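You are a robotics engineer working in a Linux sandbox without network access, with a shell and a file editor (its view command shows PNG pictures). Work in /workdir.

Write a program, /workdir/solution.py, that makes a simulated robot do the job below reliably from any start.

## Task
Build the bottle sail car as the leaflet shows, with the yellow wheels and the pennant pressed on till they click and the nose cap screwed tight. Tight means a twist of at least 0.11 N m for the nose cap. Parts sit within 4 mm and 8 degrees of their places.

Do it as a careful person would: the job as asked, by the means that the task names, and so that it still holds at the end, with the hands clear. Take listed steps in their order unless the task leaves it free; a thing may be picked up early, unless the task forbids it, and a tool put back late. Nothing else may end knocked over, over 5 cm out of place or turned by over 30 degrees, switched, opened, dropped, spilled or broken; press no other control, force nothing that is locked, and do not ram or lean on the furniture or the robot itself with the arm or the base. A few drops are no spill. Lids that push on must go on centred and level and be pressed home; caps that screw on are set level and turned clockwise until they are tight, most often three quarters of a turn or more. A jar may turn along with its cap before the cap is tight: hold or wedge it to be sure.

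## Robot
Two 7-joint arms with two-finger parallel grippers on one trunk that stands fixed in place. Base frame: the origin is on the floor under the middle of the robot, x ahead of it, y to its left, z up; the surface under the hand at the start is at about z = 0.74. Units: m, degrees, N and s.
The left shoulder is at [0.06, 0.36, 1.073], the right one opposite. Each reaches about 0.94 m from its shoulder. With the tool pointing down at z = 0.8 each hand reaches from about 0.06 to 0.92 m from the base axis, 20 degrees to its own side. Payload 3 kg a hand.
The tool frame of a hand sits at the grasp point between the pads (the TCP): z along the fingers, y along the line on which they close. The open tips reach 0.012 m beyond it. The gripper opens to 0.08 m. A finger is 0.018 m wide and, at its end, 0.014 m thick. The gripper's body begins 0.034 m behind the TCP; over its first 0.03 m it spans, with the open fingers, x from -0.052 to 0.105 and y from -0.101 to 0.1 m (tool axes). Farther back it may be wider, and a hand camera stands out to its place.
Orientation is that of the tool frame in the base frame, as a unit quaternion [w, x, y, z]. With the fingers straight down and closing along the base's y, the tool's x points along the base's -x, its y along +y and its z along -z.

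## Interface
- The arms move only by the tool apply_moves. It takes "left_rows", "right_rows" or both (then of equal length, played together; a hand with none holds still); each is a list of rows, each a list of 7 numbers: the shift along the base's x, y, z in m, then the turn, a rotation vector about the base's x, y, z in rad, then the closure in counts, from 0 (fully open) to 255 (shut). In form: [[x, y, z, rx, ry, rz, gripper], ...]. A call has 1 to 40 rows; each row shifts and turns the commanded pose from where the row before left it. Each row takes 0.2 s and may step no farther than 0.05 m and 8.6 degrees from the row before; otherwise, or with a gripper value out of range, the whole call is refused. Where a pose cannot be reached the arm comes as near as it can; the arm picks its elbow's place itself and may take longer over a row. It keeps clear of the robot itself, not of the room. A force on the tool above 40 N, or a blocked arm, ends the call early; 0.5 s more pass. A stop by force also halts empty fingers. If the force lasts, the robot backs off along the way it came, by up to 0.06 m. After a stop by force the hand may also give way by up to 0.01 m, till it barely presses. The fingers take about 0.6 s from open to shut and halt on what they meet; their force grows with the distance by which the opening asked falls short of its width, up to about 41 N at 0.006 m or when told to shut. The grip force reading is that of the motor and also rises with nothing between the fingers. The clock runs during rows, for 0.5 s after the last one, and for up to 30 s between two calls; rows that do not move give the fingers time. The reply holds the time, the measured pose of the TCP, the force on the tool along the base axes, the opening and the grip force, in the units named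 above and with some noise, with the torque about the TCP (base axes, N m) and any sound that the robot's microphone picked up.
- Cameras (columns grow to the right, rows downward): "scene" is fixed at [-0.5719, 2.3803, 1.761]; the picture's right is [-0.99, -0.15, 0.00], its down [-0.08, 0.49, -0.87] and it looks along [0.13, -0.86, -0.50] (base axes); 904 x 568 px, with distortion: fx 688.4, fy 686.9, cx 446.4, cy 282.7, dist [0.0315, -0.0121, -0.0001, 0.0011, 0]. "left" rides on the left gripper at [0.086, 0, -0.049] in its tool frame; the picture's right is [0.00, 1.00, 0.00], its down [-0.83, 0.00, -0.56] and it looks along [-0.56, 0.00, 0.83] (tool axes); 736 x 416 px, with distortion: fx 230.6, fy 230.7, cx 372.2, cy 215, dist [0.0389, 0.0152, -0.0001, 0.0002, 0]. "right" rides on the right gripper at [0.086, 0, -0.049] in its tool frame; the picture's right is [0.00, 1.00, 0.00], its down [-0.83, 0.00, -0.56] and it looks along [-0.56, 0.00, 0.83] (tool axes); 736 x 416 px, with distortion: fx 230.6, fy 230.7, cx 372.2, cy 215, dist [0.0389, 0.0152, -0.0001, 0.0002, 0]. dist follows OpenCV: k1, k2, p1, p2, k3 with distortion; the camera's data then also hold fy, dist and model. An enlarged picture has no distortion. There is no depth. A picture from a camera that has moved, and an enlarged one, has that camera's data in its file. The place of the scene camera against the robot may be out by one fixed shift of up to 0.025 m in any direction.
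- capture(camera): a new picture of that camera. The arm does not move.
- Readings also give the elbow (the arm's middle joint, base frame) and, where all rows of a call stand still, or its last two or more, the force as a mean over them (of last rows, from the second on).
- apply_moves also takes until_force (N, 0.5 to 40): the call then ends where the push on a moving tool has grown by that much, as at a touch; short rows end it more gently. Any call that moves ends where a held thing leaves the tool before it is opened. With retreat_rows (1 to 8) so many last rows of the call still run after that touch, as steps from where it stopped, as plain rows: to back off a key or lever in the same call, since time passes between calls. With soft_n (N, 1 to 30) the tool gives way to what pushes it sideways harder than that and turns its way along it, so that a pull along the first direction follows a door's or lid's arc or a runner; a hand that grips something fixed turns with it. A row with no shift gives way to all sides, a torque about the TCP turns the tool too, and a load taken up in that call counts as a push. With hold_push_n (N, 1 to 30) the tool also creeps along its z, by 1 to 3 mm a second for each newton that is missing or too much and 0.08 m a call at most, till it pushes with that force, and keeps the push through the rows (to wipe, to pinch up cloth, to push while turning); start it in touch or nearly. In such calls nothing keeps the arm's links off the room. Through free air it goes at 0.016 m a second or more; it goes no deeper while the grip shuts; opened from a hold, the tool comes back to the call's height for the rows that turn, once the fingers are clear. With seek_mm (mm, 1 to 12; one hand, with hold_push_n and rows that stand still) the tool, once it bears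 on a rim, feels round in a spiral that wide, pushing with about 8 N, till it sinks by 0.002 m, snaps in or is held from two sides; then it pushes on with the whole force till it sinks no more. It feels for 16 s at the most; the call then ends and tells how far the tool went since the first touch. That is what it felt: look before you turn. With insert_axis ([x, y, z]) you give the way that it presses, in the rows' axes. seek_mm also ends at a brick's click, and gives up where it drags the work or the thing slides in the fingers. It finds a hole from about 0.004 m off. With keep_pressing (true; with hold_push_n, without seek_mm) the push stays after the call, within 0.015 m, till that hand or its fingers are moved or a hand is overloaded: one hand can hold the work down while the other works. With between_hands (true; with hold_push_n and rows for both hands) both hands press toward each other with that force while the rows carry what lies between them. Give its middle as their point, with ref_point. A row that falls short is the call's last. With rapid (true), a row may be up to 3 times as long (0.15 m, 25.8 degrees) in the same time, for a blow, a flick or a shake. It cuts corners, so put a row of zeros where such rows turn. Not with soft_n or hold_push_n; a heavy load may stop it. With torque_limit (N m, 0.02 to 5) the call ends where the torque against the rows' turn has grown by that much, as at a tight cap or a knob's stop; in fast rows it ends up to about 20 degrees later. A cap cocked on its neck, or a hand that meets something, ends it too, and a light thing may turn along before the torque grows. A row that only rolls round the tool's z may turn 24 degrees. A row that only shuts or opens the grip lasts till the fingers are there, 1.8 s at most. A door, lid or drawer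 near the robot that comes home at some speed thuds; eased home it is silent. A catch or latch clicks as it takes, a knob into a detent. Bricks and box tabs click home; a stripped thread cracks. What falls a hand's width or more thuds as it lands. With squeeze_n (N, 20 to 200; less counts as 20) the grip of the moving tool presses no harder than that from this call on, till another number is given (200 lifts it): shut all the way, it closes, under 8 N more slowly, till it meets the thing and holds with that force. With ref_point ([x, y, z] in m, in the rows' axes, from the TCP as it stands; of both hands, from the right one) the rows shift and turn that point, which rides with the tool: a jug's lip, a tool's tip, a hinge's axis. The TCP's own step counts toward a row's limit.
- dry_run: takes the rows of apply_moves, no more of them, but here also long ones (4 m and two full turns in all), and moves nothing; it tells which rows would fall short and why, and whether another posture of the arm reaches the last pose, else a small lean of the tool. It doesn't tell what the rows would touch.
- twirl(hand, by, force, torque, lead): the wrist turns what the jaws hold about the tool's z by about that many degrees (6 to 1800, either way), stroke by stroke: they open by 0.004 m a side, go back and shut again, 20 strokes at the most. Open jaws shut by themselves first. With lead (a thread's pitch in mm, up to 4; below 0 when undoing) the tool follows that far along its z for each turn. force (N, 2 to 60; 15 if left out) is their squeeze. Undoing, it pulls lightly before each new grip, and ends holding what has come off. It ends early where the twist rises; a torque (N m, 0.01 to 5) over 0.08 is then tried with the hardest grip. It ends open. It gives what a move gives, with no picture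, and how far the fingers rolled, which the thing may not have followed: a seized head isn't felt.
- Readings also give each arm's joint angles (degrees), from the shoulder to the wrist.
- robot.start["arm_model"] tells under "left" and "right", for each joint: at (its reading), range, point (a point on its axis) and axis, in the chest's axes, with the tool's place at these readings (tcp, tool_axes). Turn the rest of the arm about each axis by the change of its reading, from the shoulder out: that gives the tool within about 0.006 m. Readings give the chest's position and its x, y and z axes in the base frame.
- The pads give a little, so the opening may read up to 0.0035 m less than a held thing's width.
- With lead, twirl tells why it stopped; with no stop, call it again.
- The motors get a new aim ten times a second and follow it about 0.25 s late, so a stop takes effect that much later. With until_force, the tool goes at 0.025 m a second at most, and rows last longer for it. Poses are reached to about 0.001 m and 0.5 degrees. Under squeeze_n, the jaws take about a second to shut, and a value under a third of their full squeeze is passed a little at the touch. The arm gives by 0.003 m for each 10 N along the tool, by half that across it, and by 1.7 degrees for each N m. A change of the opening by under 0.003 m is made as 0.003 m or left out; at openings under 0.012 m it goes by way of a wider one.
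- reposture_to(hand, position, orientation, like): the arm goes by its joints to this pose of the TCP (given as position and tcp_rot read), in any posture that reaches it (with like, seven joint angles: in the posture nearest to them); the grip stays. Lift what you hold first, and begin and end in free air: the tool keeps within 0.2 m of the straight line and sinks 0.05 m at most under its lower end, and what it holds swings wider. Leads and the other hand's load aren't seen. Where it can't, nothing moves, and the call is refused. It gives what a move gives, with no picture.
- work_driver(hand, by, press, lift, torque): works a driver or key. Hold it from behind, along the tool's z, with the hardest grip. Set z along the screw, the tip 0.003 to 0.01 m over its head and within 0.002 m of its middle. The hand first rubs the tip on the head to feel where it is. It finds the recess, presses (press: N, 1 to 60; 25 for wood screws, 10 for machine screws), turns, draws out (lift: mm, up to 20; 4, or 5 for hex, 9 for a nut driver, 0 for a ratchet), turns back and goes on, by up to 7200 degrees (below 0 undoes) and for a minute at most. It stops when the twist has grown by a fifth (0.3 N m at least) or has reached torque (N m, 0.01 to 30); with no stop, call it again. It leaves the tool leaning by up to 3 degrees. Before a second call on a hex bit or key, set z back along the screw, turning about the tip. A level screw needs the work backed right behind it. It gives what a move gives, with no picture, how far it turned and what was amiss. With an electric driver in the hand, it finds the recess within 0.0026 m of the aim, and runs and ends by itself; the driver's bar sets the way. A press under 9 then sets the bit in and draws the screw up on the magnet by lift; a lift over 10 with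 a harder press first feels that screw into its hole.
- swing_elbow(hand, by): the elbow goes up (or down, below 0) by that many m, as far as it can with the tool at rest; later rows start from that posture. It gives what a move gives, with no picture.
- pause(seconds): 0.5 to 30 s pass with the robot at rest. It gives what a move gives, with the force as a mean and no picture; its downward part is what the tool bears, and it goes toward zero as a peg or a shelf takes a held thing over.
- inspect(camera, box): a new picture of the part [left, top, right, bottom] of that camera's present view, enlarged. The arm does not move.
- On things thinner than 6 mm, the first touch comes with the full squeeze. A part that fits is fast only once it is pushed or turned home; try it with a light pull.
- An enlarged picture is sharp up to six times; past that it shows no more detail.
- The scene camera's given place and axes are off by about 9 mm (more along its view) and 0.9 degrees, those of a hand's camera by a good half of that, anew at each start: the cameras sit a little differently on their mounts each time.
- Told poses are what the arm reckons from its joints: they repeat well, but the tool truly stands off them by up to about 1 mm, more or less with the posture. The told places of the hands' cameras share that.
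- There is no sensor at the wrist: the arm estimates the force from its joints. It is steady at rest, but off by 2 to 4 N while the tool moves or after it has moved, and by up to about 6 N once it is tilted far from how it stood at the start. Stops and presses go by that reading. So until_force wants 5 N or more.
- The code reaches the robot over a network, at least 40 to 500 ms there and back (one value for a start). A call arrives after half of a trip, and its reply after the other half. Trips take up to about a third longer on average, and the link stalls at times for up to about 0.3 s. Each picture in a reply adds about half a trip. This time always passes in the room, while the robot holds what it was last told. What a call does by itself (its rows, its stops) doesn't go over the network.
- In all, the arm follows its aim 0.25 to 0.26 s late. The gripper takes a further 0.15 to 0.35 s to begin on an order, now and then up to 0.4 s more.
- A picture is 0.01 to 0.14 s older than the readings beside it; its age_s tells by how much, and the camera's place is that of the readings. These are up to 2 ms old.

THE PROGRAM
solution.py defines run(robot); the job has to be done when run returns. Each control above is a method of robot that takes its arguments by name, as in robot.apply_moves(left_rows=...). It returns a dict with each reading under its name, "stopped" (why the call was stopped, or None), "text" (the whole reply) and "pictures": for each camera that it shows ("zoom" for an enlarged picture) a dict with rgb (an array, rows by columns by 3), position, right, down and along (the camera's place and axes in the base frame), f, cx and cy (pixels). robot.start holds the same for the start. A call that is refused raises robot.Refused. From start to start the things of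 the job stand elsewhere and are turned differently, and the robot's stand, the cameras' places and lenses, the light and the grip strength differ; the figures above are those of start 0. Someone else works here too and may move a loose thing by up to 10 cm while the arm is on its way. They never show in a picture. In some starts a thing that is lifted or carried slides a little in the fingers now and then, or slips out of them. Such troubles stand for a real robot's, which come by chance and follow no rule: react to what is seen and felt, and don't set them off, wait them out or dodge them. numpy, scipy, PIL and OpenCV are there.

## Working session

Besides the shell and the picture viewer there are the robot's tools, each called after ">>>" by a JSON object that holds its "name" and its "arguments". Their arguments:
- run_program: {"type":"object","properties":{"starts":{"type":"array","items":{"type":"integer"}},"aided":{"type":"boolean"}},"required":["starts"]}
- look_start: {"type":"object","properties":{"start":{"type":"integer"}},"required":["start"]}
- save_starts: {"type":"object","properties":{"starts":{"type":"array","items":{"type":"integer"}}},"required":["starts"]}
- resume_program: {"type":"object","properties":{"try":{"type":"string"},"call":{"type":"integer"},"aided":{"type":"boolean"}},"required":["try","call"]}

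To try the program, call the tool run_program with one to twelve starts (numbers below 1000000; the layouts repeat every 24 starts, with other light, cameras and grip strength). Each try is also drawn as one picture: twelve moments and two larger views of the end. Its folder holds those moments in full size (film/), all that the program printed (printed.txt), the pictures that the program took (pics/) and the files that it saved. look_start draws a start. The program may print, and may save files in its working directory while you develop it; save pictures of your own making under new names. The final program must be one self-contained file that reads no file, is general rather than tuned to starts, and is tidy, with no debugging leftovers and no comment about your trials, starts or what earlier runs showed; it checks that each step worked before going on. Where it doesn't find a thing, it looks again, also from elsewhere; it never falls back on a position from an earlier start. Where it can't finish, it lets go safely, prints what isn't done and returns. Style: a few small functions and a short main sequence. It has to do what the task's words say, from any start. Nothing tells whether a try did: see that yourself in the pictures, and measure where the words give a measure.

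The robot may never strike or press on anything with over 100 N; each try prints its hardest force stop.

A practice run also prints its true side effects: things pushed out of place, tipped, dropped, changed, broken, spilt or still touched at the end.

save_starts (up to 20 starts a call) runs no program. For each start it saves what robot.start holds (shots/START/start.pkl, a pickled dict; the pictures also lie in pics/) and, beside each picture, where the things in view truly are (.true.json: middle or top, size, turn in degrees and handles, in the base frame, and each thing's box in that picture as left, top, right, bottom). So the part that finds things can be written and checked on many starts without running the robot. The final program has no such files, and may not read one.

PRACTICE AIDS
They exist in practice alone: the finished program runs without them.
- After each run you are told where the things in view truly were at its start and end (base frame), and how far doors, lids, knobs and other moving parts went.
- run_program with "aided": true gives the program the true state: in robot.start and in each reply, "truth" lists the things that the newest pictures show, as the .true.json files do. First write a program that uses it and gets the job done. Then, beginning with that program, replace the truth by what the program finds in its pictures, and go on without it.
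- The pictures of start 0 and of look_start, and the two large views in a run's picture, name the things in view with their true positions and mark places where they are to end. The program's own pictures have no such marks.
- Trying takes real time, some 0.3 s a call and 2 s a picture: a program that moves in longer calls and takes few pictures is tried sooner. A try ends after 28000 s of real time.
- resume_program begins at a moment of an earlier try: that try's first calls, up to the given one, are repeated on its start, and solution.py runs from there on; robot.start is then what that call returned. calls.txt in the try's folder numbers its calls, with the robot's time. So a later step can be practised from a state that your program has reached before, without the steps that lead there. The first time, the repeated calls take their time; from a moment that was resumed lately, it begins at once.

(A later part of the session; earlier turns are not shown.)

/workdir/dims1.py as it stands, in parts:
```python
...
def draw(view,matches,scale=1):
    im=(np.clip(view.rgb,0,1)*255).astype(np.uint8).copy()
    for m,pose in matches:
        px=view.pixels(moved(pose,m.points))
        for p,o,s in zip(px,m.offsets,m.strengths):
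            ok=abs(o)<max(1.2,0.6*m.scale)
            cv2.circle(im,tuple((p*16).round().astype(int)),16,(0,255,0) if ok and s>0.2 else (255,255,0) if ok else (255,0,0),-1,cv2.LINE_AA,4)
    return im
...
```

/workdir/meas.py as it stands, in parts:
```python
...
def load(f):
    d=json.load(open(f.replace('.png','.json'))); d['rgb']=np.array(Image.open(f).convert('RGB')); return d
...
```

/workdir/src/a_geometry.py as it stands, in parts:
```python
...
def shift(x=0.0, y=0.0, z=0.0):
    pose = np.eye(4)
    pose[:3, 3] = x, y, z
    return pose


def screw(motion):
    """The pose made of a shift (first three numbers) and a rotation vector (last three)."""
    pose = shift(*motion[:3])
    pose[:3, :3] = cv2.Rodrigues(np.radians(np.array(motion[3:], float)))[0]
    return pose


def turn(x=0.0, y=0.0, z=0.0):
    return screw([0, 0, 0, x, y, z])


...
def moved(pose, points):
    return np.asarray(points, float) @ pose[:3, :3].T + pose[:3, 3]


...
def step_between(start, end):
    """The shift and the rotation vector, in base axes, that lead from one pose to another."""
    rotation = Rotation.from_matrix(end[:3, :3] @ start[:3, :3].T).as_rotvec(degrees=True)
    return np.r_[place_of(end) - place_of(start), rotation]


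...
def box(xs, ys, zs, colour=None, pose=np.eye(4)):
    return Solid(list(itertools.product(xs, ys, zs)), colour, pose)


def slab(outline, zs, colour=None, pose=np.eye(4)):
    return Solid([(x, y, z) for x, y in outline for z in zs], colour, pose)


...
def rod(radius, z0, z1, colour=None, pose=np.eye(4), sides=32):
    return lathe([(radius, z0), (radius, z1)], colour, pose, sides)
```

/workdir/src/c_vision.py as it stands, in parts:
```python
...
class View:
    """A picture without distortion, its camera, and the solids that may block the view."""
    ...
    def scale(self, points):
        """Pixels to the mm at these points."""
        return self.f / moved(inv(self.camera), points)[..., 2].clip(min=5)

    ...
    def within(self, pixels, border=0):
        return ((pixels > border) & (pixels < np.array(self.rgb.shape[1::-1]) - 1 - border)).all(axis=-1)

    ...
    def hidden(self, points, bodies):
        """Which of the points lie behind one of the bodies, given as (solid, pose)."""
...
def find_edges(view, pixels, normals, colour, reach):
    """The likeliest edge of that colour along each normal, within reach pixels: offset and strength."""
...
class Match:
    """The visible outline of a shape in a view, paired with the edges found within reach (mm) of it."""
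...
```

```bash
cd /workdir && cat src/d_arms.py devlib.py e3.py dims1.py meas.py mont.py truths.py mk.py
```

```text
# ---------------------------------------------------------------- arms

class Kinematics:
    """An arm's joints, for many postures at once."""
    EASY = np.array([15.0, 15, 5, 110, 0, 55, -45])

    def __init__(self, model, chest):
        self.zero = np.array(model["at"])
        self.low, self.high = np.array(model["range"]).T
        self.low[3] = 30
        self.points = moved(chest, 1000 * np.array(model["point"]))
        self.axes = np.array([unit(chest[:3, :3] @ axis) for axis in model["axis"]])
        tool = shift(*1000 * np.array(model["tcp"]))
        tool[:3, :3] = Rotation.from_matrix(np.array(model["tool_axes"]).T).as_matrix()
        self.tool = chest @ tool

    def forward(self, postures):
        """The tool poses, and every joint's point and axis."""
        chain = np.tile(np.eye(4), (len(postures), 1, 1))
        points, axes = [], []
        for angle, point, axis in zip(np.radians(postures - self.zero).T, self.points, self.axes):
            points.append(chain[:, :3, :3] @ point + place_of(chain))
            axes.append(chain[:, :3, :3] @ axis)
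            cross = np.zeros((4, 4))
            cross[:3, :3] = np.cross(np.eye(3), axis)
            cross[:3, 3] = np.cross(point, axis)
            chain = chain @ (np.eye(4) + np.sin(angle)[:, None, None] * cross
                             + (1 - np.cos(angle))[:, None, None] * (cross @ cross))
        return chain @ self.tool, np.stack(points, axis=1), np.stack(axes, axis=1)

    def solve(self, goals, near=None):
        """Postures for tool poses, and the strain of each: infinite where it can't be reached.

        With near, the postures are those that the arm comes to from there.
        """
        goals = np.reshape(goals, (-1, 4, 4))
        postures = np.tile(self.EASY if near is None else near, (len(goals), 1))
        if near is None:
            own = self.forward(postures[:1])[0][0, :3, :3].T @ goals[:, :3, :3]
            sense = np.sign(self.axes[6] @ self.tool[:3, 2])
            postures[:, 6] += sense * np.degrees(np.arctan2(own[:, 1, 0] - own[:, 0, 1], own[:, 0, 0] + own[:, 1, 1]))
        for iteration in range(22):
            tools, points, axes = self.forward(postures)
            twist = Rotation.from_matrix(goals[:, :3, :3] @ tools[:, :3, :3].transpose(0, 2, 1)).as_rotvec()
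            error = np.hstack([(place_of(goals) - place_of(tools)) / 300, twist])[..., None]
            rates = np.concatenate([np.cross(axes, place_of(tools)[:, None] - points) / 300, axes], axis=2)
            back = rates @ np.linalg.inv(rates.transpose(0, 2, 1) @ rates + 0.004 * np.eye(6))
            ease = np.radians((self.EASY - postures) * (0, 0, 0.3, 0, 0.15, 0, 0) * (iteration < 14))[..., None]
            change = np.degrees(ease + back @ (error - rates.transpose(0, 2, 1) @ ease))[..., 0]
            postures += change / np.maximum(1, np.abs(change).max(axis=1, keepdims=True) / 25)
            postures[:, :6] = postures[:, :6].clip(self.low[:6], self.high[:6])
        if near is None:
            postures[:, 6] = (postures[:, 6] - self.EASY[6] + 180) % 360 + self.EASY[6] - 180
        room = np.minimum(postures - self.low, self.high - postures)
        strain = (np.clip(1 - room / 40, 0, 1) ** 2).sum(axis=1) + 0.3 * (postures[:, 4] / 90) ** 2
        reached = (np.linalg.norm(error[..., 0], axis=1) < 0.005) & (room.min(axis=1) > 7)
        return postures, np.where(reached, strain, np.inf)


def told_pose(reply, side):
    pose = shift(*1000 * np.array(reply[side + "_position"]))
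    pose[:3, :3] = Rotation.from_quat(np.roll(reply[side + "_tcp_rot"], -1)).as_matrix()
    return pose


LENS = shift(86, 0, -49) @ turn(y=-34.2) @ turn(z=90)
PICTURE = np.array([736, 416])
class Dev:
    def __init__(s,robot):
        s.robot=robot; s.r=robot.start; s.g={'left':0,'right':0}
        ch=shift(*1000*np.array(s.r['chest position']))
        s.kin={h:Kinematics(s.r['arm_model'][h],ch) for h in s.g}
    def pose(s,h): return told_pose(s.r,h)
    def follow(s,h,poses,say=True,**kw):
        poses=[s.pose(h)]+list(poses)
        rows=[list(step_between(a,b)*np.repeat([1e-3,np.pi/180],3))+[s.g[h]] for a,b in zip(poses,poses[1:])]
        for i in range(0,len(rows),40): s.r=s.robot.apply_moves(**{h+'_rows':rows[i:i+40]},**kw)
        if say: print(h,np.round(place_of(poses[-1]),1),'err',np.round(step_between(poses[-1],s.pose(h)),1),'F',s.r[h+'_ft_force'],'w',s.r[h+'_width'],s.r['stopped'],s.r[h+'_joint angles'])
    def go(s,h,T,**kw): s.follow(h,line(s.pose(h),T)+[T],**kw)
    def joint(s,h,T):
        k=s.kin[h]; q,st=k.solve(T); q0=np.array(s.r[h+'_joint angles'])
        if not np.isfinite(st[0]): print('unreachable',place_of(T)); return False
        P=k.forward(np.linspace(q0,q[0],30))[0]
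        a,b=step_between(P[0],s.pose(h)),step_between(P[-1],T)
        P=[stepped(p,a+(b-a)*i/29) for i,p in enumerate(P)]
        n=int(sum(max(gap_between(x,y)/(40,7)) for x,y in zip(P,P[1:])))+2
        out=[P[0]]
        for p in P[1:]:
            if max(gap_between(out[-1],p)/(30,5.5))>1: out+=line(out[-1],p,48,8.4)
        s.follow(h,out[1:]+line(out[-1],T)+[T]); print('    planned',np.round(q[0]),st); return True
    def zoom(s,h,P,radius):
        c=moved(inv(s.pose(h)@LENS),P); u=230.6*c[:2]/c[2]+(372,215); half=max(35,radius*230.6/c[2])*np.array([736/416,1])
        b=np.r_[u-half,u+half].clip(0,[736,416,736,416])
        return s.robot.inspect(camera=h,box=[int(x) for x in b])
    def look(s,h,P,yaw,pitch,dist,radius):
        R=turn(z=yaw)@turn(y=-pitch)@DOWN
        ray=np.array([-np.sin(np.radians(20)),0,np.cos(np.radians(20))])
        T=shift(*(np.array(P)-moved(R,ray*dist+[86,0,-49])))@R
        if s.joint(h,T): return s.zoom(h,P,radius)
def run(robot):
    d=Dev(robot)
    C=np.array([685,2,762.])
    park={'left':shift(450,400,1100)@DOWN,'right':shift(450,-400,1100)@DOWN}
    d.joint('right',park['right'])
    T=d.pose('left'); d.follow('left',[T]); d.follow('left',[T]); print(d.r['t'])
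    for h,s in (('left',1),('right',-1)):
        d.joint(h,shift(620,s*270,1080)@turn(y=15)@DOWN)
        robot.inspect(camera=h,box=[0,0,736,416])
        for yaw,pitch in ((-25,-10),(-25,30),(-105,15),(55,5),(175,-35)):
            d.look(h,C,s*yaw,pitch,320,110)
        d.joint(h,park[h])
    h='left'
    for P,r in (((682,319,770),65),((805,303,770),60)):
        for yaw,pitch in ((-8,-15),(-8,35),(-90,30),(60,10)): d.look(h,P,yaw,pitch,260,r)
    for yaw,pitch in ((-20,45),(-80,40)): d.look(h,(547,100,805),yaw,pitch,330,75)
    for yaw,pitch in ((-70,30),(20,0)): d.look(h,(555,21,746),yaw,pitch,300,25)
    d.joint(h,park[h]); h='right'
    for P,r,dist in (((623,-356,774),35,260),((733,-253,794),55,300),((752,-371,837),95,330)):
        for yaw,pitch in ((3,40),(70,30),(3,0)): d.look(h,P,yaw,pitch,dist,r)
    for yaw,pitch in ((0,-15),(0,40),(80,25)): d.look(h,(543,-118,745),yaw,pitch,220,30)
    t=d.r['t']; T=shift(500,-300,1100)@turn(z=120)@DOWN
    q,_=d.kin[h].solve(T); qq=Rotation.from_matrix(T[:3,:3]).as_quat()
    d.r=robot.reposture_to(hand=h,position=[0.5,-0.3,1.1],orientation=list(np.roll(qq,1)),like=list(q[0])); print(t,q,d.r['text'])
    print(robot.dry_run(right_rows=[[0.5,0,0,0,0,0,0]]))
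exec(open('src/a_geometry.py').read()+open('src/c_vision.py').read())
from meas import load
import glob
from PIL import Image
def draw(view,matches,scale=1):
    im=(np.clip(view.rgb,0,1)*255).astype(np.uint8).copy()
    for m,pose in matches:
        px=view.pixels(moved(pose,m.points))
        for p,o,s in zip(px,m.offsets,m.strengths):
            ok=abs(o)<max(1.2,0.6*m.scale)
            cv2.circle(im,tuple((p*16).round().astype(int)),16,(0,255,0) if ok and s>0.2 else (255,255,0) if ok else (255,0,0),-1,cv2.LINE_AA,4)
    return im
def chassis(d):
    hw=d['hw']
    deck=[(-100,-d['nw']),(-d['cx'],-hw),(100,-hw),(100,hw),(-d['cx'],hw),(-100,d['nw'])]
    S=[slab(deck,(d['d0'],d['d1']),'teal')]
    for x in (d['p1'],d['p2']):
        for s in (-1,1): S.append(box((x-d['pl'],x+d['pl']),(s*d['pi'],s*d['po']),(d['d1'],d['pz']),'wood'))
    S.append(box((d['mx']-d['mw'],d['mx']+d['mw']),(-d['mw'],d['mw']),(d['d1'],d['mz']),'wood'))
    S.append(box((d['fx']-d['fl'],d['fx']+d['fl']),(-d['fw'],d['fw']),(d['d1'],d['fz']),'wood'))
    S.append(rod(d['hr'],d['mz'],d['mz']+0.05,'dark',shift(d['mx'])))
    S.append(box((d['fx']-d['sl'],d['fx']+d['sl']),(-d['sw'],d['sw']),(d['fz'],d['fz']+0.05),'dark'))
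    for x in (-d['ax'],d['ax']):
        S.append(rod(d['sr'],-d['sy'],d['sy'],'white',shift(x)@turn(x=90)))
    return S
D=dict(hw=28,nw=16,cx=84,d0=5.5,d1=9.5,p1=-34,p2=14,pl=8,pi=22.5,po=28,pz=34,mx=49,mw=11,mz=37.5,fx=83.5,fl=15.5,fw=8,fz=21.5,hr=4.1,sl=10,sw=2.5,ax=66,sr=5.5,sy=30)
if __name__=='__main__':
    V=[View(load(f)) for f in sorted(glob.glob('runs/005_start1/pics/*zoom.png'))[:4]]
    S=chassis(D); T0=shift(685,2,745.5)@turn(z=-112)
    import time; ims=[]
    for v in V:
        t=time.time(); T,ms=fit(S,T0,[v],T0,np.array([10,10,10,3,3,10]),10); print(np.round(step_between(T0,T),1),agreement(ms,'teal'),agreement(ms,'wood'),time.time()-t)
        ims.append(draw(v,[(ms[0],T)]))
    Image.fromarray(np.vstack([np.hstack(ims[:2]),np.hstack(ims[2:])])).save('/tmp/m.png')
import json,numpy as np,cv2,glob
from PIL import Image
def load(f):
    d=json.load(open(f.replace('.png','.json'))); d['rgb']=np.array(Image.open(f).convert('RGB')); return d
def ray(d,u,v,rot=True):
    if rot: u,v=735-u,415-v
    r=np.array(d['along'])+np.array(d['right'])*(u-d['cx'])/d['f']+np.array(d['down'])*(v-d['cy'])/d['f']
    return np.array(d['position']),r
def onplane(d,u,v,p0,n,rot=True):
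    o,r=ray(d,u,v,rot); n=np.array(n,float); return o+r*((np.array(p0)-o)@n)/(r@n)
import sys,glob
from PIL import Image
# mont.py out cols rot files...
out,cols,rot=sys.argv[1],int(sys.argv[2]),int(sys.argv[3]); fs=sys.argv[4:]
ims=[Image.open(f).convert('RGB').rotate(rot) for f in fs]
w=max(i.width for i in ims);h=max(i.height for i in ims)
W=Image.new('RGB',(w*cols,h*((len(ims)+cols-1)//cols)))
for i,m in enumerate(ims): W.paste(m,(w*(i%cols),h*(i//cols)))
W.save(out)
import json,pickle
def load(s):
    out={}
    for c in ['scene','left','right']:
        d=json.load(open(f'shots/{s}/pics/000_{c}.true.json'))
        for t in d['things']:
            out[(t['name'],tuple(t['centre']))]=t
    return list(out.values())
if __name__=='__main__':
  for s in range(24):
    st=pickle.load(open(f'shots/{s}/start.pkl','rb'))
    print('==',s, st['left_position'], st['right_position'], st['chest position'])
    for t in sorted(load(s),key=lambda t:t['name']):
        print('  %-14s'%t['name'][-14:],t['centre'],t['size'],t['yaw'],t['tilt'],t['foot_top_z'])
import sys
src=''.join(open(f).read() for f in ['src/a_geometry.py','src/d_arms.py','devlib.py',sys.argv[1]])
open('solution.py','w').write(src)
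```

```bash
cd /workdir && P=runs/007_start1/pics; python mont.py /tmp/a.png 2 180 $P/006_zoom.png $P/008_zoom.png $P/011_zoom.png $P/013_zoom.png $P/016_zoom.png $P/020_zoom.png && python mont.py /tmp/b.png 2 180 $P/043_zoom.png $P/046_zoom.png $P/048_zoom.png $P/052_zoom.png $P/054_zoom.png $P/057_zoom.png $P/060_zoom.png $P/063_zoom.png && python mont.py /tmp/c.png 2 180 $P/065_zoom.png $P/068_zoom.png $P/072_zoom.png $P/074_zoom.png $P/076_zoom.png $P/079_zoom.png  && python mont.py /tmp/d.png 2 180 $P/081_zoom.png $P/084_zoom.png $P/086_zoom.png $P/088_zoom.png $P/091_zoom.png $P/024_zoom.png; cat shots/1/pics/000_left.true.json | head -60
```

```text
{"time_s": 0.0, "things": [{"name": "car chassis", "centre": [0.685, 0.002, 0.762], "size": [0.2, 0.06, 0.043], "yaw": -112.0, "tilt": 0, "foot_top_z": [0.74, 0.783], "box": [118, 107, 305, 203]}, {"name": "wheel axle", "centre": [0.688, 0.356, 0.77], "size": [0.042, 0.042, 0.084], "yaw": -98.0, "tilt": 90, "foot_top_z": [0.749, 0.791], "box": [482, 135, 534, 203]}, {"name": "wheel axle", "centre": [0.677, 0.282, 0.77], "size": [0.042, 0.042, 0.084], "yaw": -98.0, "tilt": 90, "foot_top_z": [0.749, 0.791], "box": [428, 126, 471, 196]}, {"name": "body bottle", "centre": [0.547, 0.1, 0.802], "size": [0.044, 0.044, 0.125], "yaw": -83.0, "tilt": 0, "foot_top_z": [0.74, 0.865], "box": [177, -34, 301, 61]}, {"name": "sail mast", "centre": [0.752, -0.371, 0.837], "size": [0.015, 0.015, 0.175], "yaw": -87.0, "tilt": 1, "foot_top_z": [0.749, 0.924], "box": [-135, 208, -102, 223]}, {"name": "striped sail", "centre": [0.733, -0.253, 0.794], "size": [0.073, 0.013, 0.092], "yaw": -87.0, "tilt": 2, "foot_top_z": [0.747, 0.841], "box": [-77, 183, 72, 239]}, {"name": "tail fin", "centre": [0.623, -0.356, 0.774], "size": [0.044, 0.004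, 0.05], "yaw": -87.0, "tilt": 0, "foot_top_z": [0.749, 0.799]}, {"name": "cap wheel", "centre": [0.81, 0.34, 0.77], "size": [0.042, 0.042, 0.012], "yaw": -98.0, "tilt": 90, "foot_top_z": [0.747, 0.792], "box": [448, 235, 478, 258]}, {"name": "cap wheel", "centre": [0.799, 0.266, 0.77], "size": [0.042, 0.042, 0.012], "yaw": -98.0, "tilt": 90, "foot_top_z": [0.747, 0.792], "box": [403, 230, 431, 252]}, {"name": "nose cap", "centre": [0.555, 0.021, 0.746], "size": [0.032, 0.032, 0.013], "yaw": 124.0, "tilt": 0, "foot_top_z": [0.74, 0.753], "box": [175, 12, 223, 59]}, {"name": "mast pennant", "centre": [0.543, -0.118, 0.745], "size": [0.042, 0.016, 0.04], "yaw": 3.0, "tilt": 90, "foot_top_z": [0.733, 0.757], "box": [-47, -51, 48, 34]}, {"name": "sail car first parts board", "centre": [0.73, 0.274, 0.756], "size": [0.25, 0.24, 0.032], "yaw": -98.0, "tilt": 0, "foot_top_z": [0.74, 0.772], "box": [335, 82, 559, 262]}, {"name": "sail car second parts board", "centre": [0.675, -0.295, 0.757], "size": [0.25, 0.24, 0.035], "yaw": -87.0, "tilt": 0, "foot_top_z": [0.74, 0.775], "box": [-169, -23, 143, 230]}, {"name": "leaflet", "centre": [1.009, 0.022, 0.873], "size": [0.42, 0.193, 0.265], "yaw": -84.0, "tilt": 0, "foot_top_z": [0.74, 1.005], "box": [124, 268, 396, 442]}]}
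```

View /tmp/a.png

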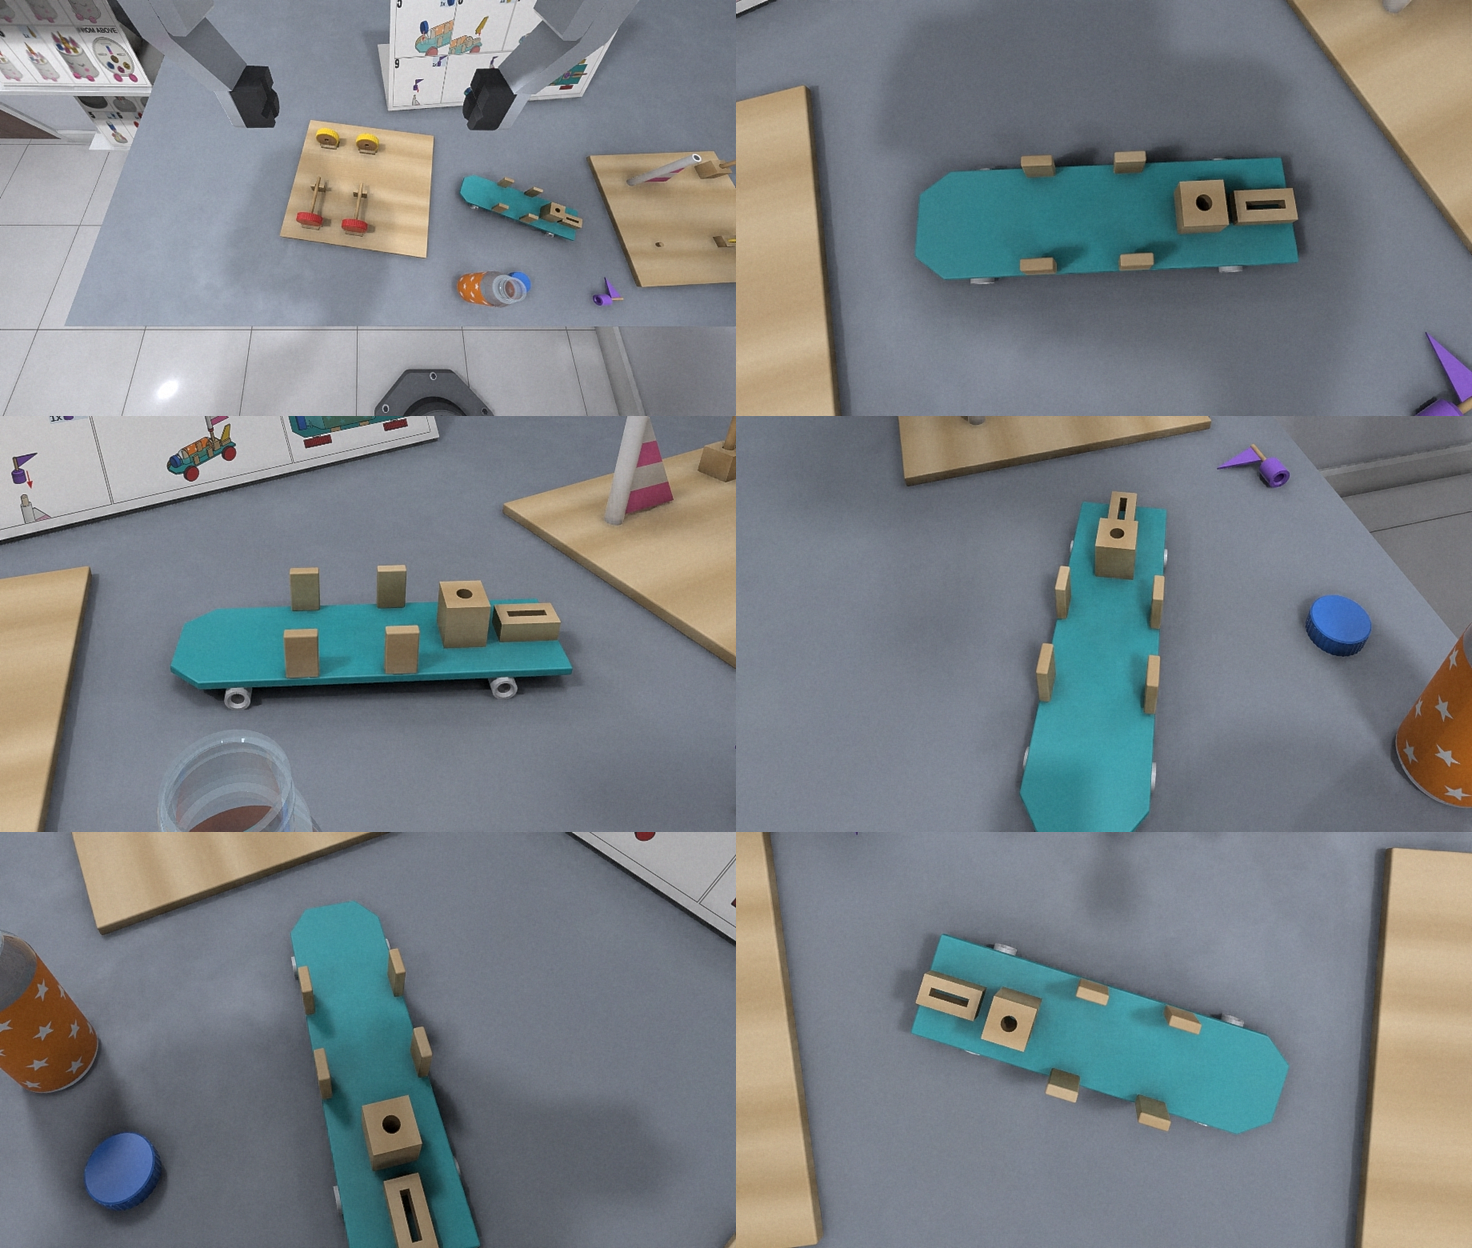

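View /tmp/b.png

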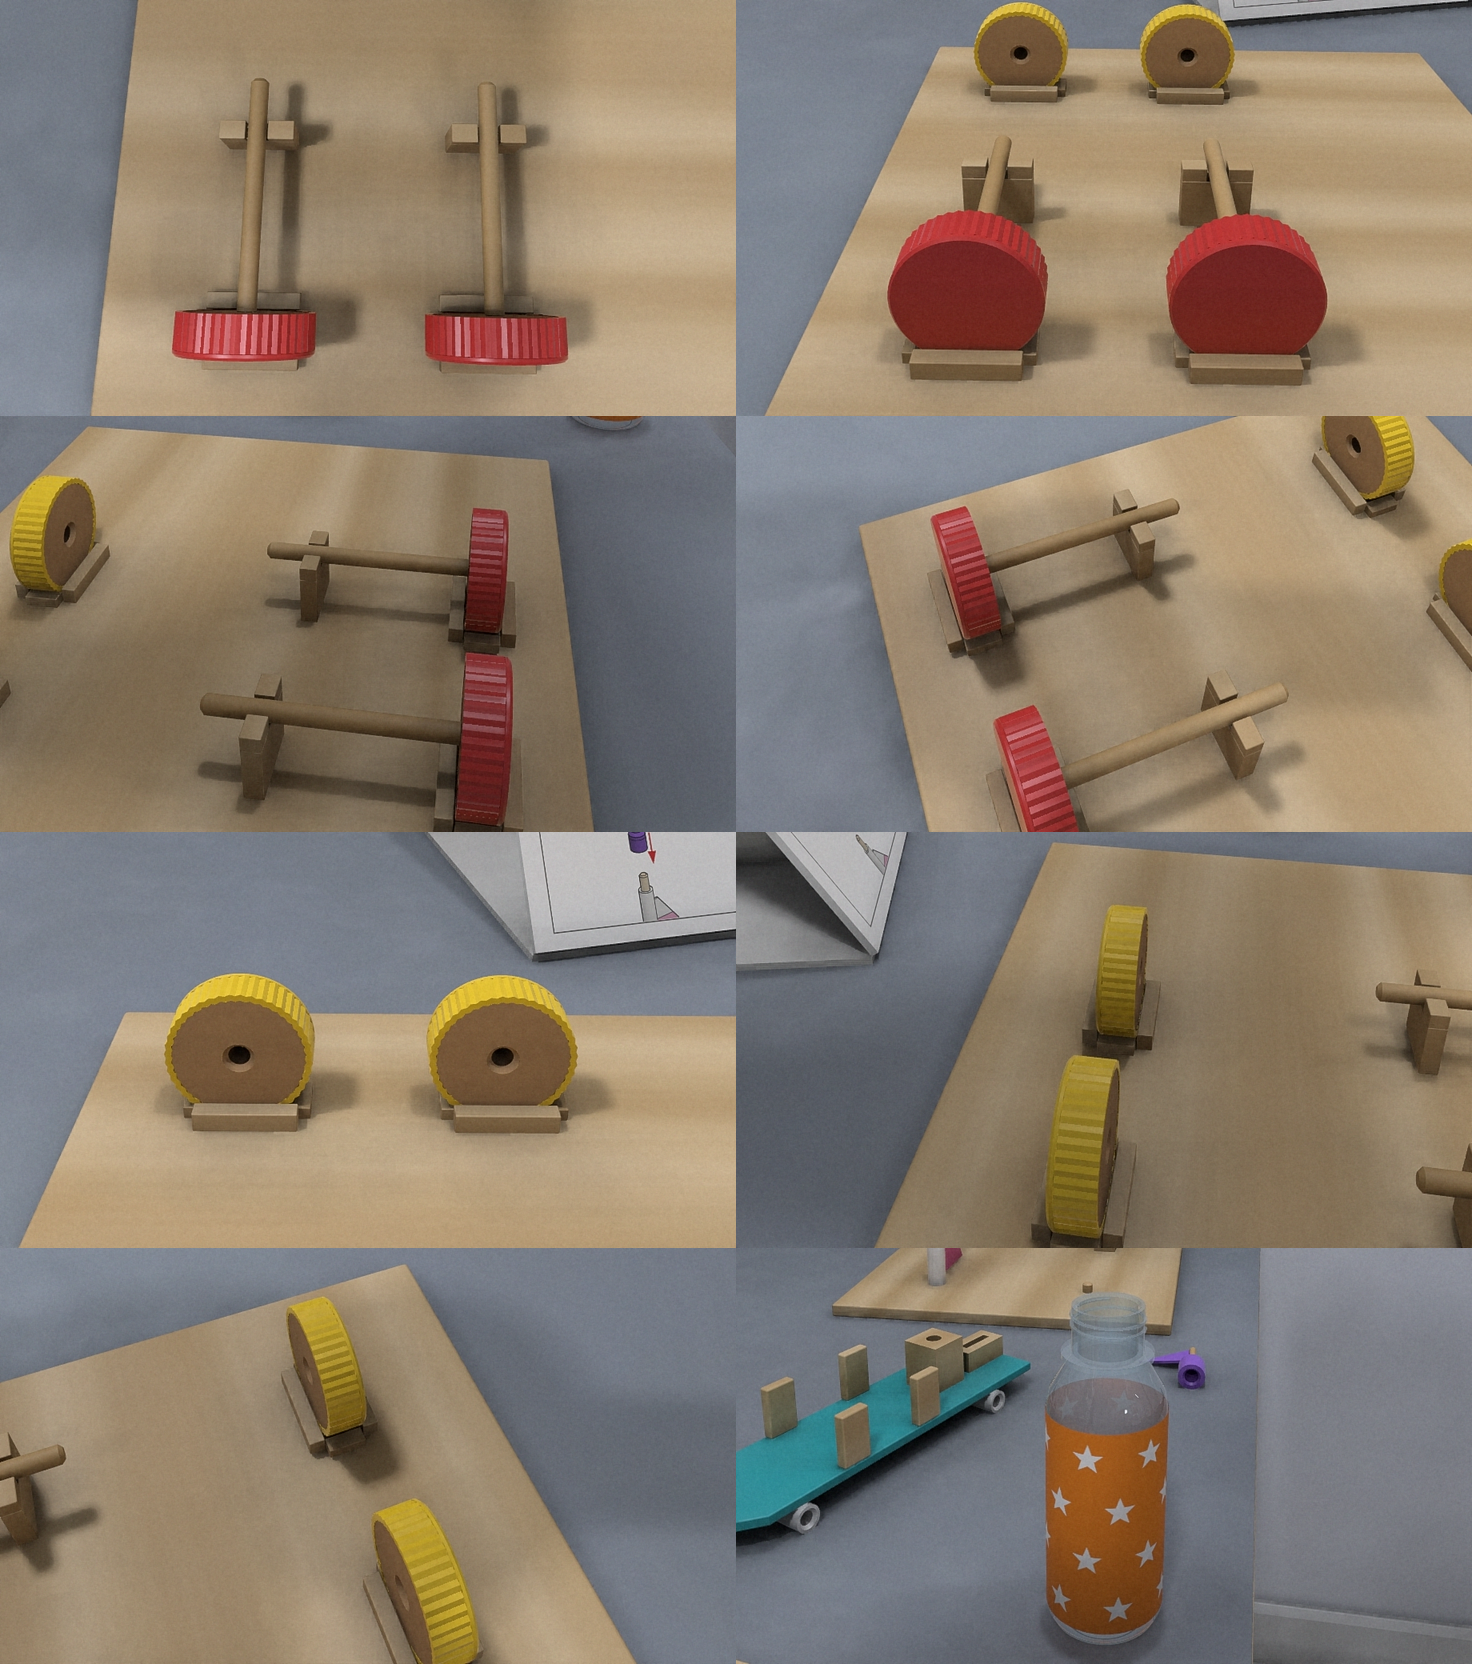

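View /tmp/c.png

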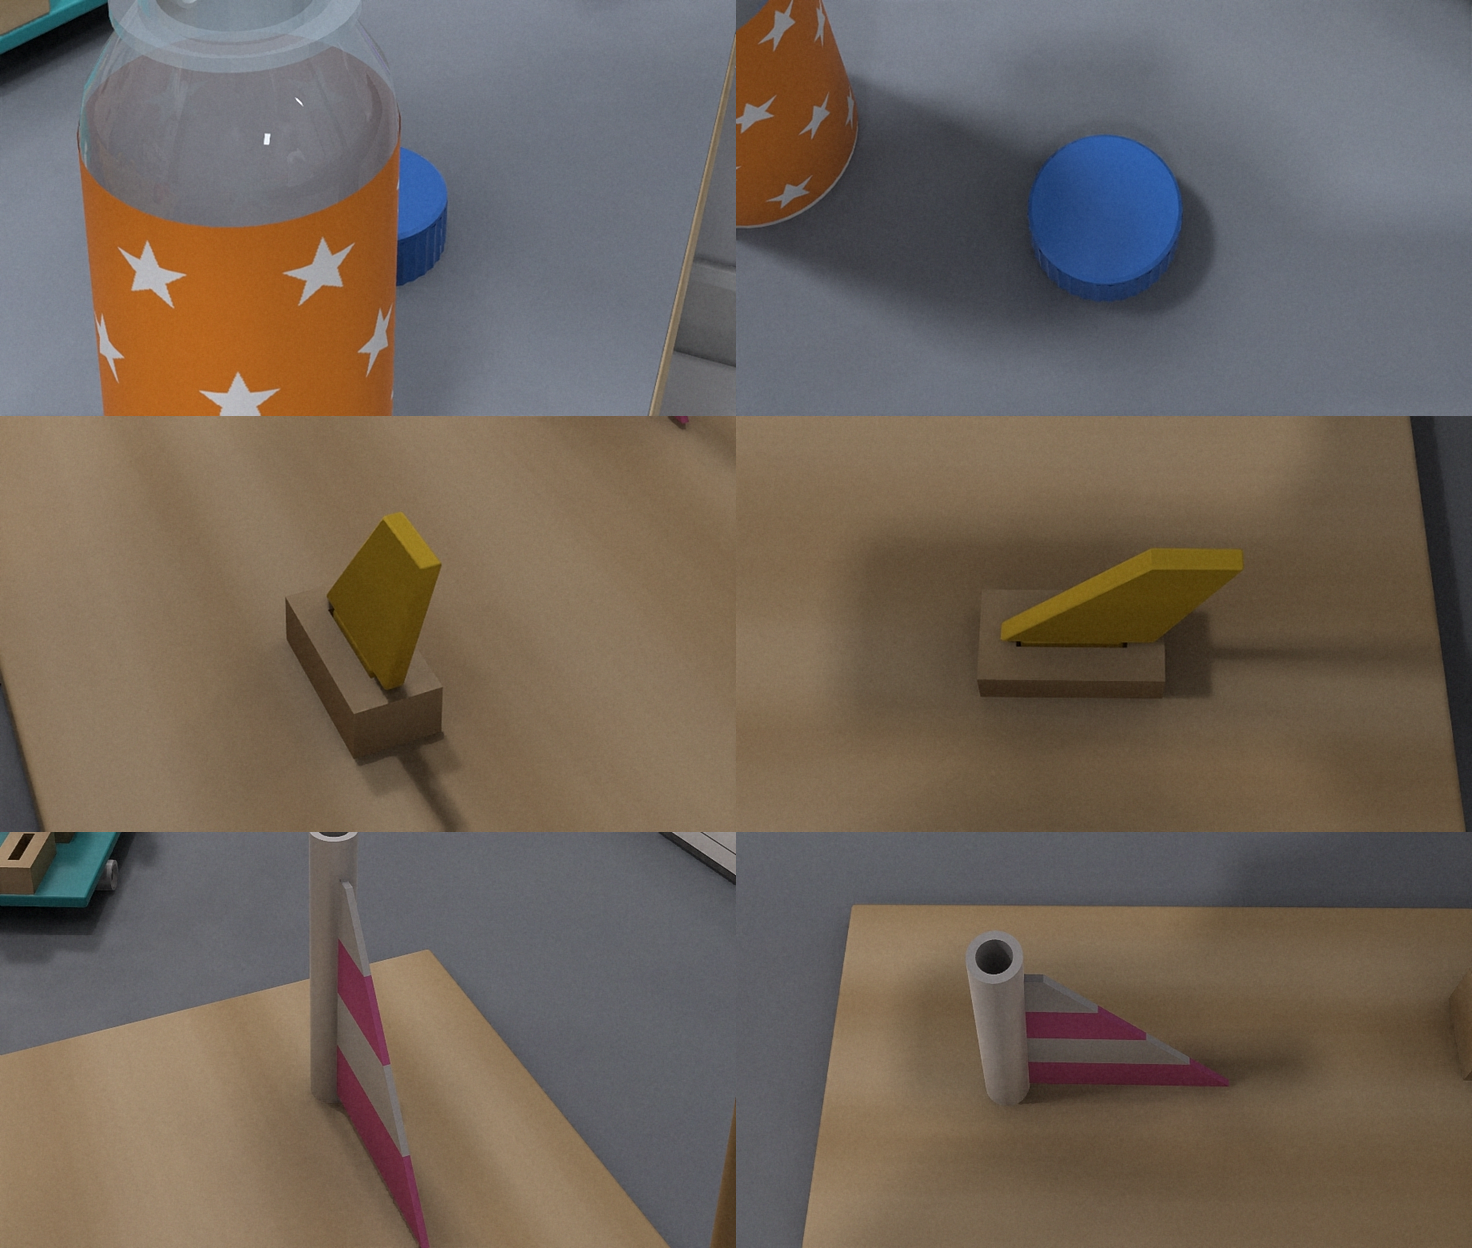

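View /tmp/d.png

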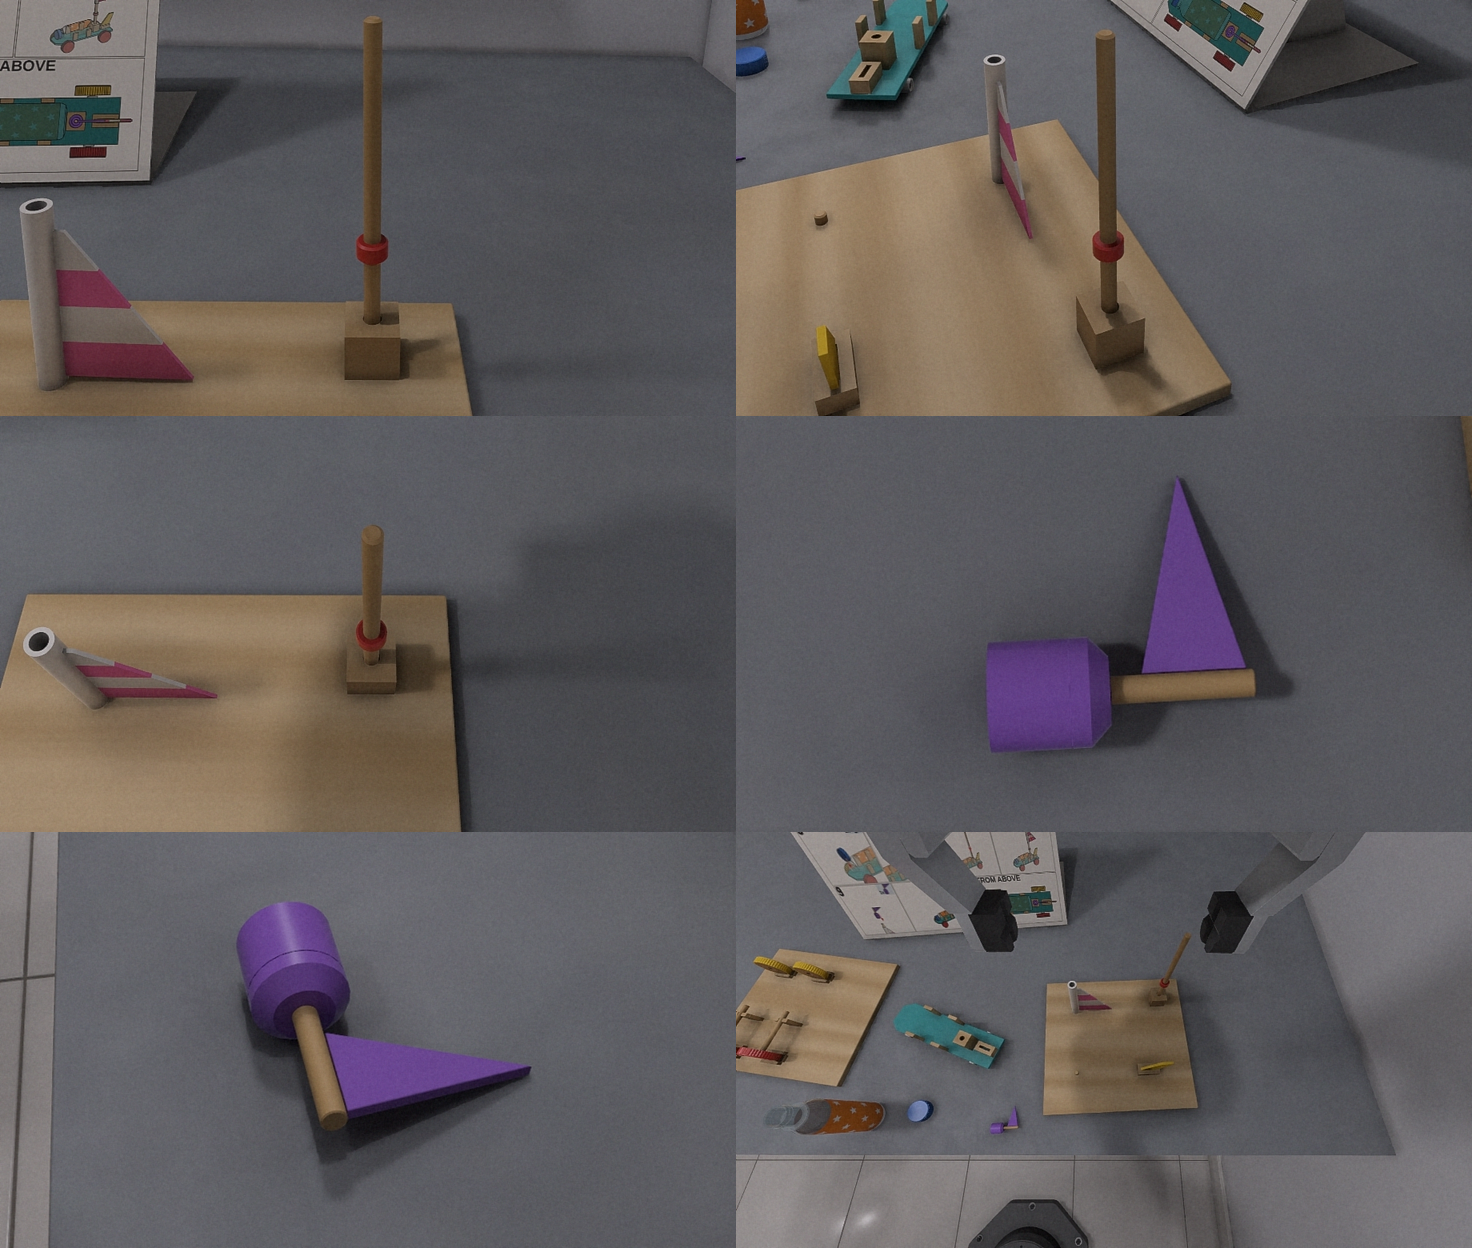

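```bash
cd /workdir && cat > calib.py <<'EOF'
# dev: joint fit of dimensions, poses and camera mounts
exec(open('src/a_geometry.py').read()+open('src/c_vision.py').read())
from meas import load
import glob,pickle
from PIL import Image
from dims1 import draw
RealSolid=Solid
class Light:
    def __init__(s,c,colour=None,pose=np.eye(4)): s.corners=moved(pose,c)
def light(fn,d):
    global Solid
    Solid=Light
    try: return fn(d)
    finally: Solid=RealSolid
def outl(view,solid,pose):
    pixels = view.pixels(moved(pose, solid.corners))
    ring = cv2.convexHull(pixels.astype(np.float32), returnPoints=False)[:, 0]
    ring = np.r_[ring, ring[0]]
    sides = np.diff(pixels[ring], axis=0)
    lengths = np.linalg.norm(sides, axis=1) + 1e-9
    ends = np.cumsum(lengths)
    along = np.linspace(0, ends[-1], int(np.clip(ends[-1] / 4, 12, 300)), endpoint=False) + 0.01
    side = np.searchsorted(ends, along).clip(max=len(ends) - 1)
    rest = ((ends[side] - along) / lengths[side])[:, None]
    return ring[side],ring[side+1],rest,sides[side][:, ::-1] * (1, -1) / lengths[side, None]
def joint(fn,D,free,poses,views,hands,mounts,fitmount,reach=4,others=(),spread=(5,5,5,3,3,5),viewprior=(0.5,0.08)):
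    D=dict(D); nv=len(views); npz=len(poses)
    x=np.zeros(len(free)+6*npz+12+6*nv)
    sig=np.r_[np.full(len(free),3.),np.tile(spread,npz),np.tile([4,4,4,.6,.6,.6],2)*(1 if fitmount else 1e-4),np.tile(np.repeat(viewprior,3),nv)]
    def unpack(x):
        x=x*sig; d=dict(D); k=len(free)
        for n,v in zip(free,x): d[n]=D[n]+v
        P=[p@screw(x[k+6*i:k+6*i+6]) for i,p in enumerate(poses)]; k+=6*npz
        M={h:mounts[h]@screw(x[k+6*i:k+6*i+6]) for i,h in enumerate(['left','right'])}; k+=12
        C=[v.told@M[h]@screw(x[k+6*i:k+6*i+6]) for i,(v,h) in enumerate(zip(views,hands))]
        return d,P,M,C
    for share in (1,1,.5,.3,.15,.1):
        d,P,M,C=unpack(x); S=fn(d); obs=[]
        for vi,v in enumerate(views):
            v.camera=C[vi]
            for pi,p in enumerate(P):
                for si,s in enumerate(S):
                    if not s.colour: continue
                    a,b,r,n=outl(v,s,p); w=moved(p,s.corners[a]*r+s.corners[b]*(1-r)); px=v.pixels(w)
                    ok=v.within(px,6)
                    if ok.any(): ok[ok]=~v.hidden(w[ok],[(t,q) for t in S for q in P]+list(others))
                    if not ok.any(): continue
                    sc=np.median(v.scale(w)); o,st=find_edges(v,px[ok],n[ok],s.colour,max(3,reach*share*sc))
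                    obs.append((vi,pi,si,a[ok],b[ok],r[ok],n[ok],px[ok]+o[:,None]*n[ok],st,max(.5,.15*sc,.3*reach*share*sc),o,sc))
        def res(x):
            d,P,M,C=unpack(x); S=light(fn,d); out=[x]
            for vi,pi,si,a,b,r,n,f,st,sl,o,sc in obs:
                c=S[si].corners; e=((views[vi].pixels(moved(P[pi],c[a]*r+c[b]*(1-r)),C[vi])-f)*n).sum(1)/sl
                out.append(np.sign(e)*np.sqrt(0.5*st*np.log1p(e**2)))
            return np.concatenate(out)
        x=least_squares(res,x,max_nfev=6).x
    d,P,M,C=unpack(x); S=fn(d); ims=[]
    for v,c in zip(views,C):
        v.camera=c; ims.append(draw(v,[(Match(v,S,p,1,others),p) for p in P])[::-1,::-1])
    print({k:round(float(d[k]),2) for k in free})
    for p in P: print('pose',np.round(step_between(np.eye(4),p),2))
    print('view corr',np.round(np.abs((x*sig)[-6*nv:].reshape(-1,6)).max(0),2))
    return d,P,M,ims
def show(ims,f='/tmp/m.png'):
    if len(ims)%2: ims=ims+[ims[0]*0]
    Image.fromarray(np.vstack([np.hstack(ims[i:i+2]) for i in range(0,len(ims),2)])).save(f)
def V(ns,run='007_start1'): return [View(load(f'runs/{run}/pics/{n:03d}_zoom.png')) for n in ns]
def chassis(d):
    hw=d['hw']
    deck=[(d['x0'],-d['nw']),(-d['cx'],-hw),(d['x1'],-hw),(d['x1'],hw),(-d['cx'],hw),(d['x0'],d['nw'])]
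    S=[slab(deck,(d['d0'],d['d1']),'teal')]
    for x in (d['p1'],d['p2']):
        for s in (-1,1): S.append(box((x-d['pl'],x+d['pl']),(s*d['pi'],s*d['po']),(d['d1'],d['pz']),'wood'))
    S.append(box((d['mx']-d['ml'],d['mx']+d['ml']),(-d['mw'],d['mw']),(d['d1'],d['mz']),'wood'))
    S.append(box((d['fx']-d['fl'],d['fx']+d['fl']),(-d['fw'],d['fw']),(d['d1'],d['fz']),'wood'))
    S.append(rod(d['hr'],d['mz'],d['mz']+0.05,'dark',shift(d['hx'])))
    S.append(box((d['sx']-d['sl'],d['sx']+d['sl']),(-d['sw'],d['sw']),(d['fz'],d['fz']+0.05),'dark'))
    for x in (-d['ax'],d['ax']):
        S.append(rod(d['sr'],-d['sy'],d['sy'],'bright',shift(x)@turn(x=90)))
        S.append(rod(d['br'],d['sy'],d['sy']+.05,'dark',shift(x)@turn(x=90)))
    return S
if __name__=='__main__':
    D=dict(hw=28,nw=16,cx=84,d0=6,d1=10,p1=-34,p2=14,pl=8,pi=22.5,po=28,pz=34,mx=49,mw=11,ml=11,mz=37.5,fx=83.5,fl=15.5,fw=8,fz=21.5,hr=4.1,sl=10,sw=2.5,ax=66,sr=6,sy=30,x0=-100,x1=100,hx=49,sx=83.5,br=3.5)
    vs=V([8,11,13,16,20,27,29,32,35,39]); hands=['left']*5+['right']*5
    T=shift(685,2,746)@turn(z=-112); I={'left':np.eye(4),'right':np.eye(4)}
    d,P,M,ims=joint(chassis,D,[],[T],vs,hands,I,True,reach=10,viewprior=(.05,.01))
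    for h in M: print(h,np.round(step_between(np.eye(4),M[h]),2))
    d,P,M,ims=joint(chassis,D,[k for k in D],P,vs,hands,M,True,reach=2.5,viewprior=(.3,.04))
    for h in M: print(h,np.round(step_between(np.eye(4),M[h]),2))
    pickle.dump(M,open('/tmp/M.pkl','wb')); show(ims[:2]+ims[5:7]+[ims[2],ims[8]])
EOF
time python calib.py
```

```text
{}
pose [ 6.8552e+02  9.7000e-01  7.4714e+02  8.0000e-02  1.5000e-01 -1.1203e+02]
view corr [0.15 0.13 0.03 0.03 0.03 0.01]
left [ 3.08  3.68 -2.74  0.2  -0.27 -0.22]
right [ 3.49 -1.45 -5.14 -0.03 -0.19  0.1 ]
{'hw': 27.7, 'nw': 15.77, 'cx': 84.02, 'd0': 5.03, 'd1': 9.9, 'p1': -34.19, 'p2': 13.91, 'pl': 7.78, 'pi': 22.71, 'po': 27.76, 'pz': 35.81, 'mx': 49.03, 'mw': 11.04, 'ml': 11.08, 'mz': 36.21, 'fx': 83.58, 'fl': 15.56, 'fw': 8.03, 'fz': 22.2, 'hr': 3.91, 'sl': 10.15, 'sw': 2.13, 'ax': 66.02, 'sr': 6.16, 'sy': 29.9, 'x0': -99.93, 'x1': 99.73, 'hx': 49.03, 'sx': 83.58, 'br': 3.12}
pose [ 6.8542e+02  9.4000e-01  7.4768e+02  7.0000e-02 -3.0000e-02 -1.1174e+02]
view corr [0.39 0.38 0.34 0.04 0.04 0.02]
left [ 3.01  1.65 -3.39 -0.16 -0.2  -0.48]
right [ 3.75 -1.55 -4.81 -0.04 -0.16 -0.27]
real	1m43.577s
user	1m53.299s
sys	0m0.929s
```

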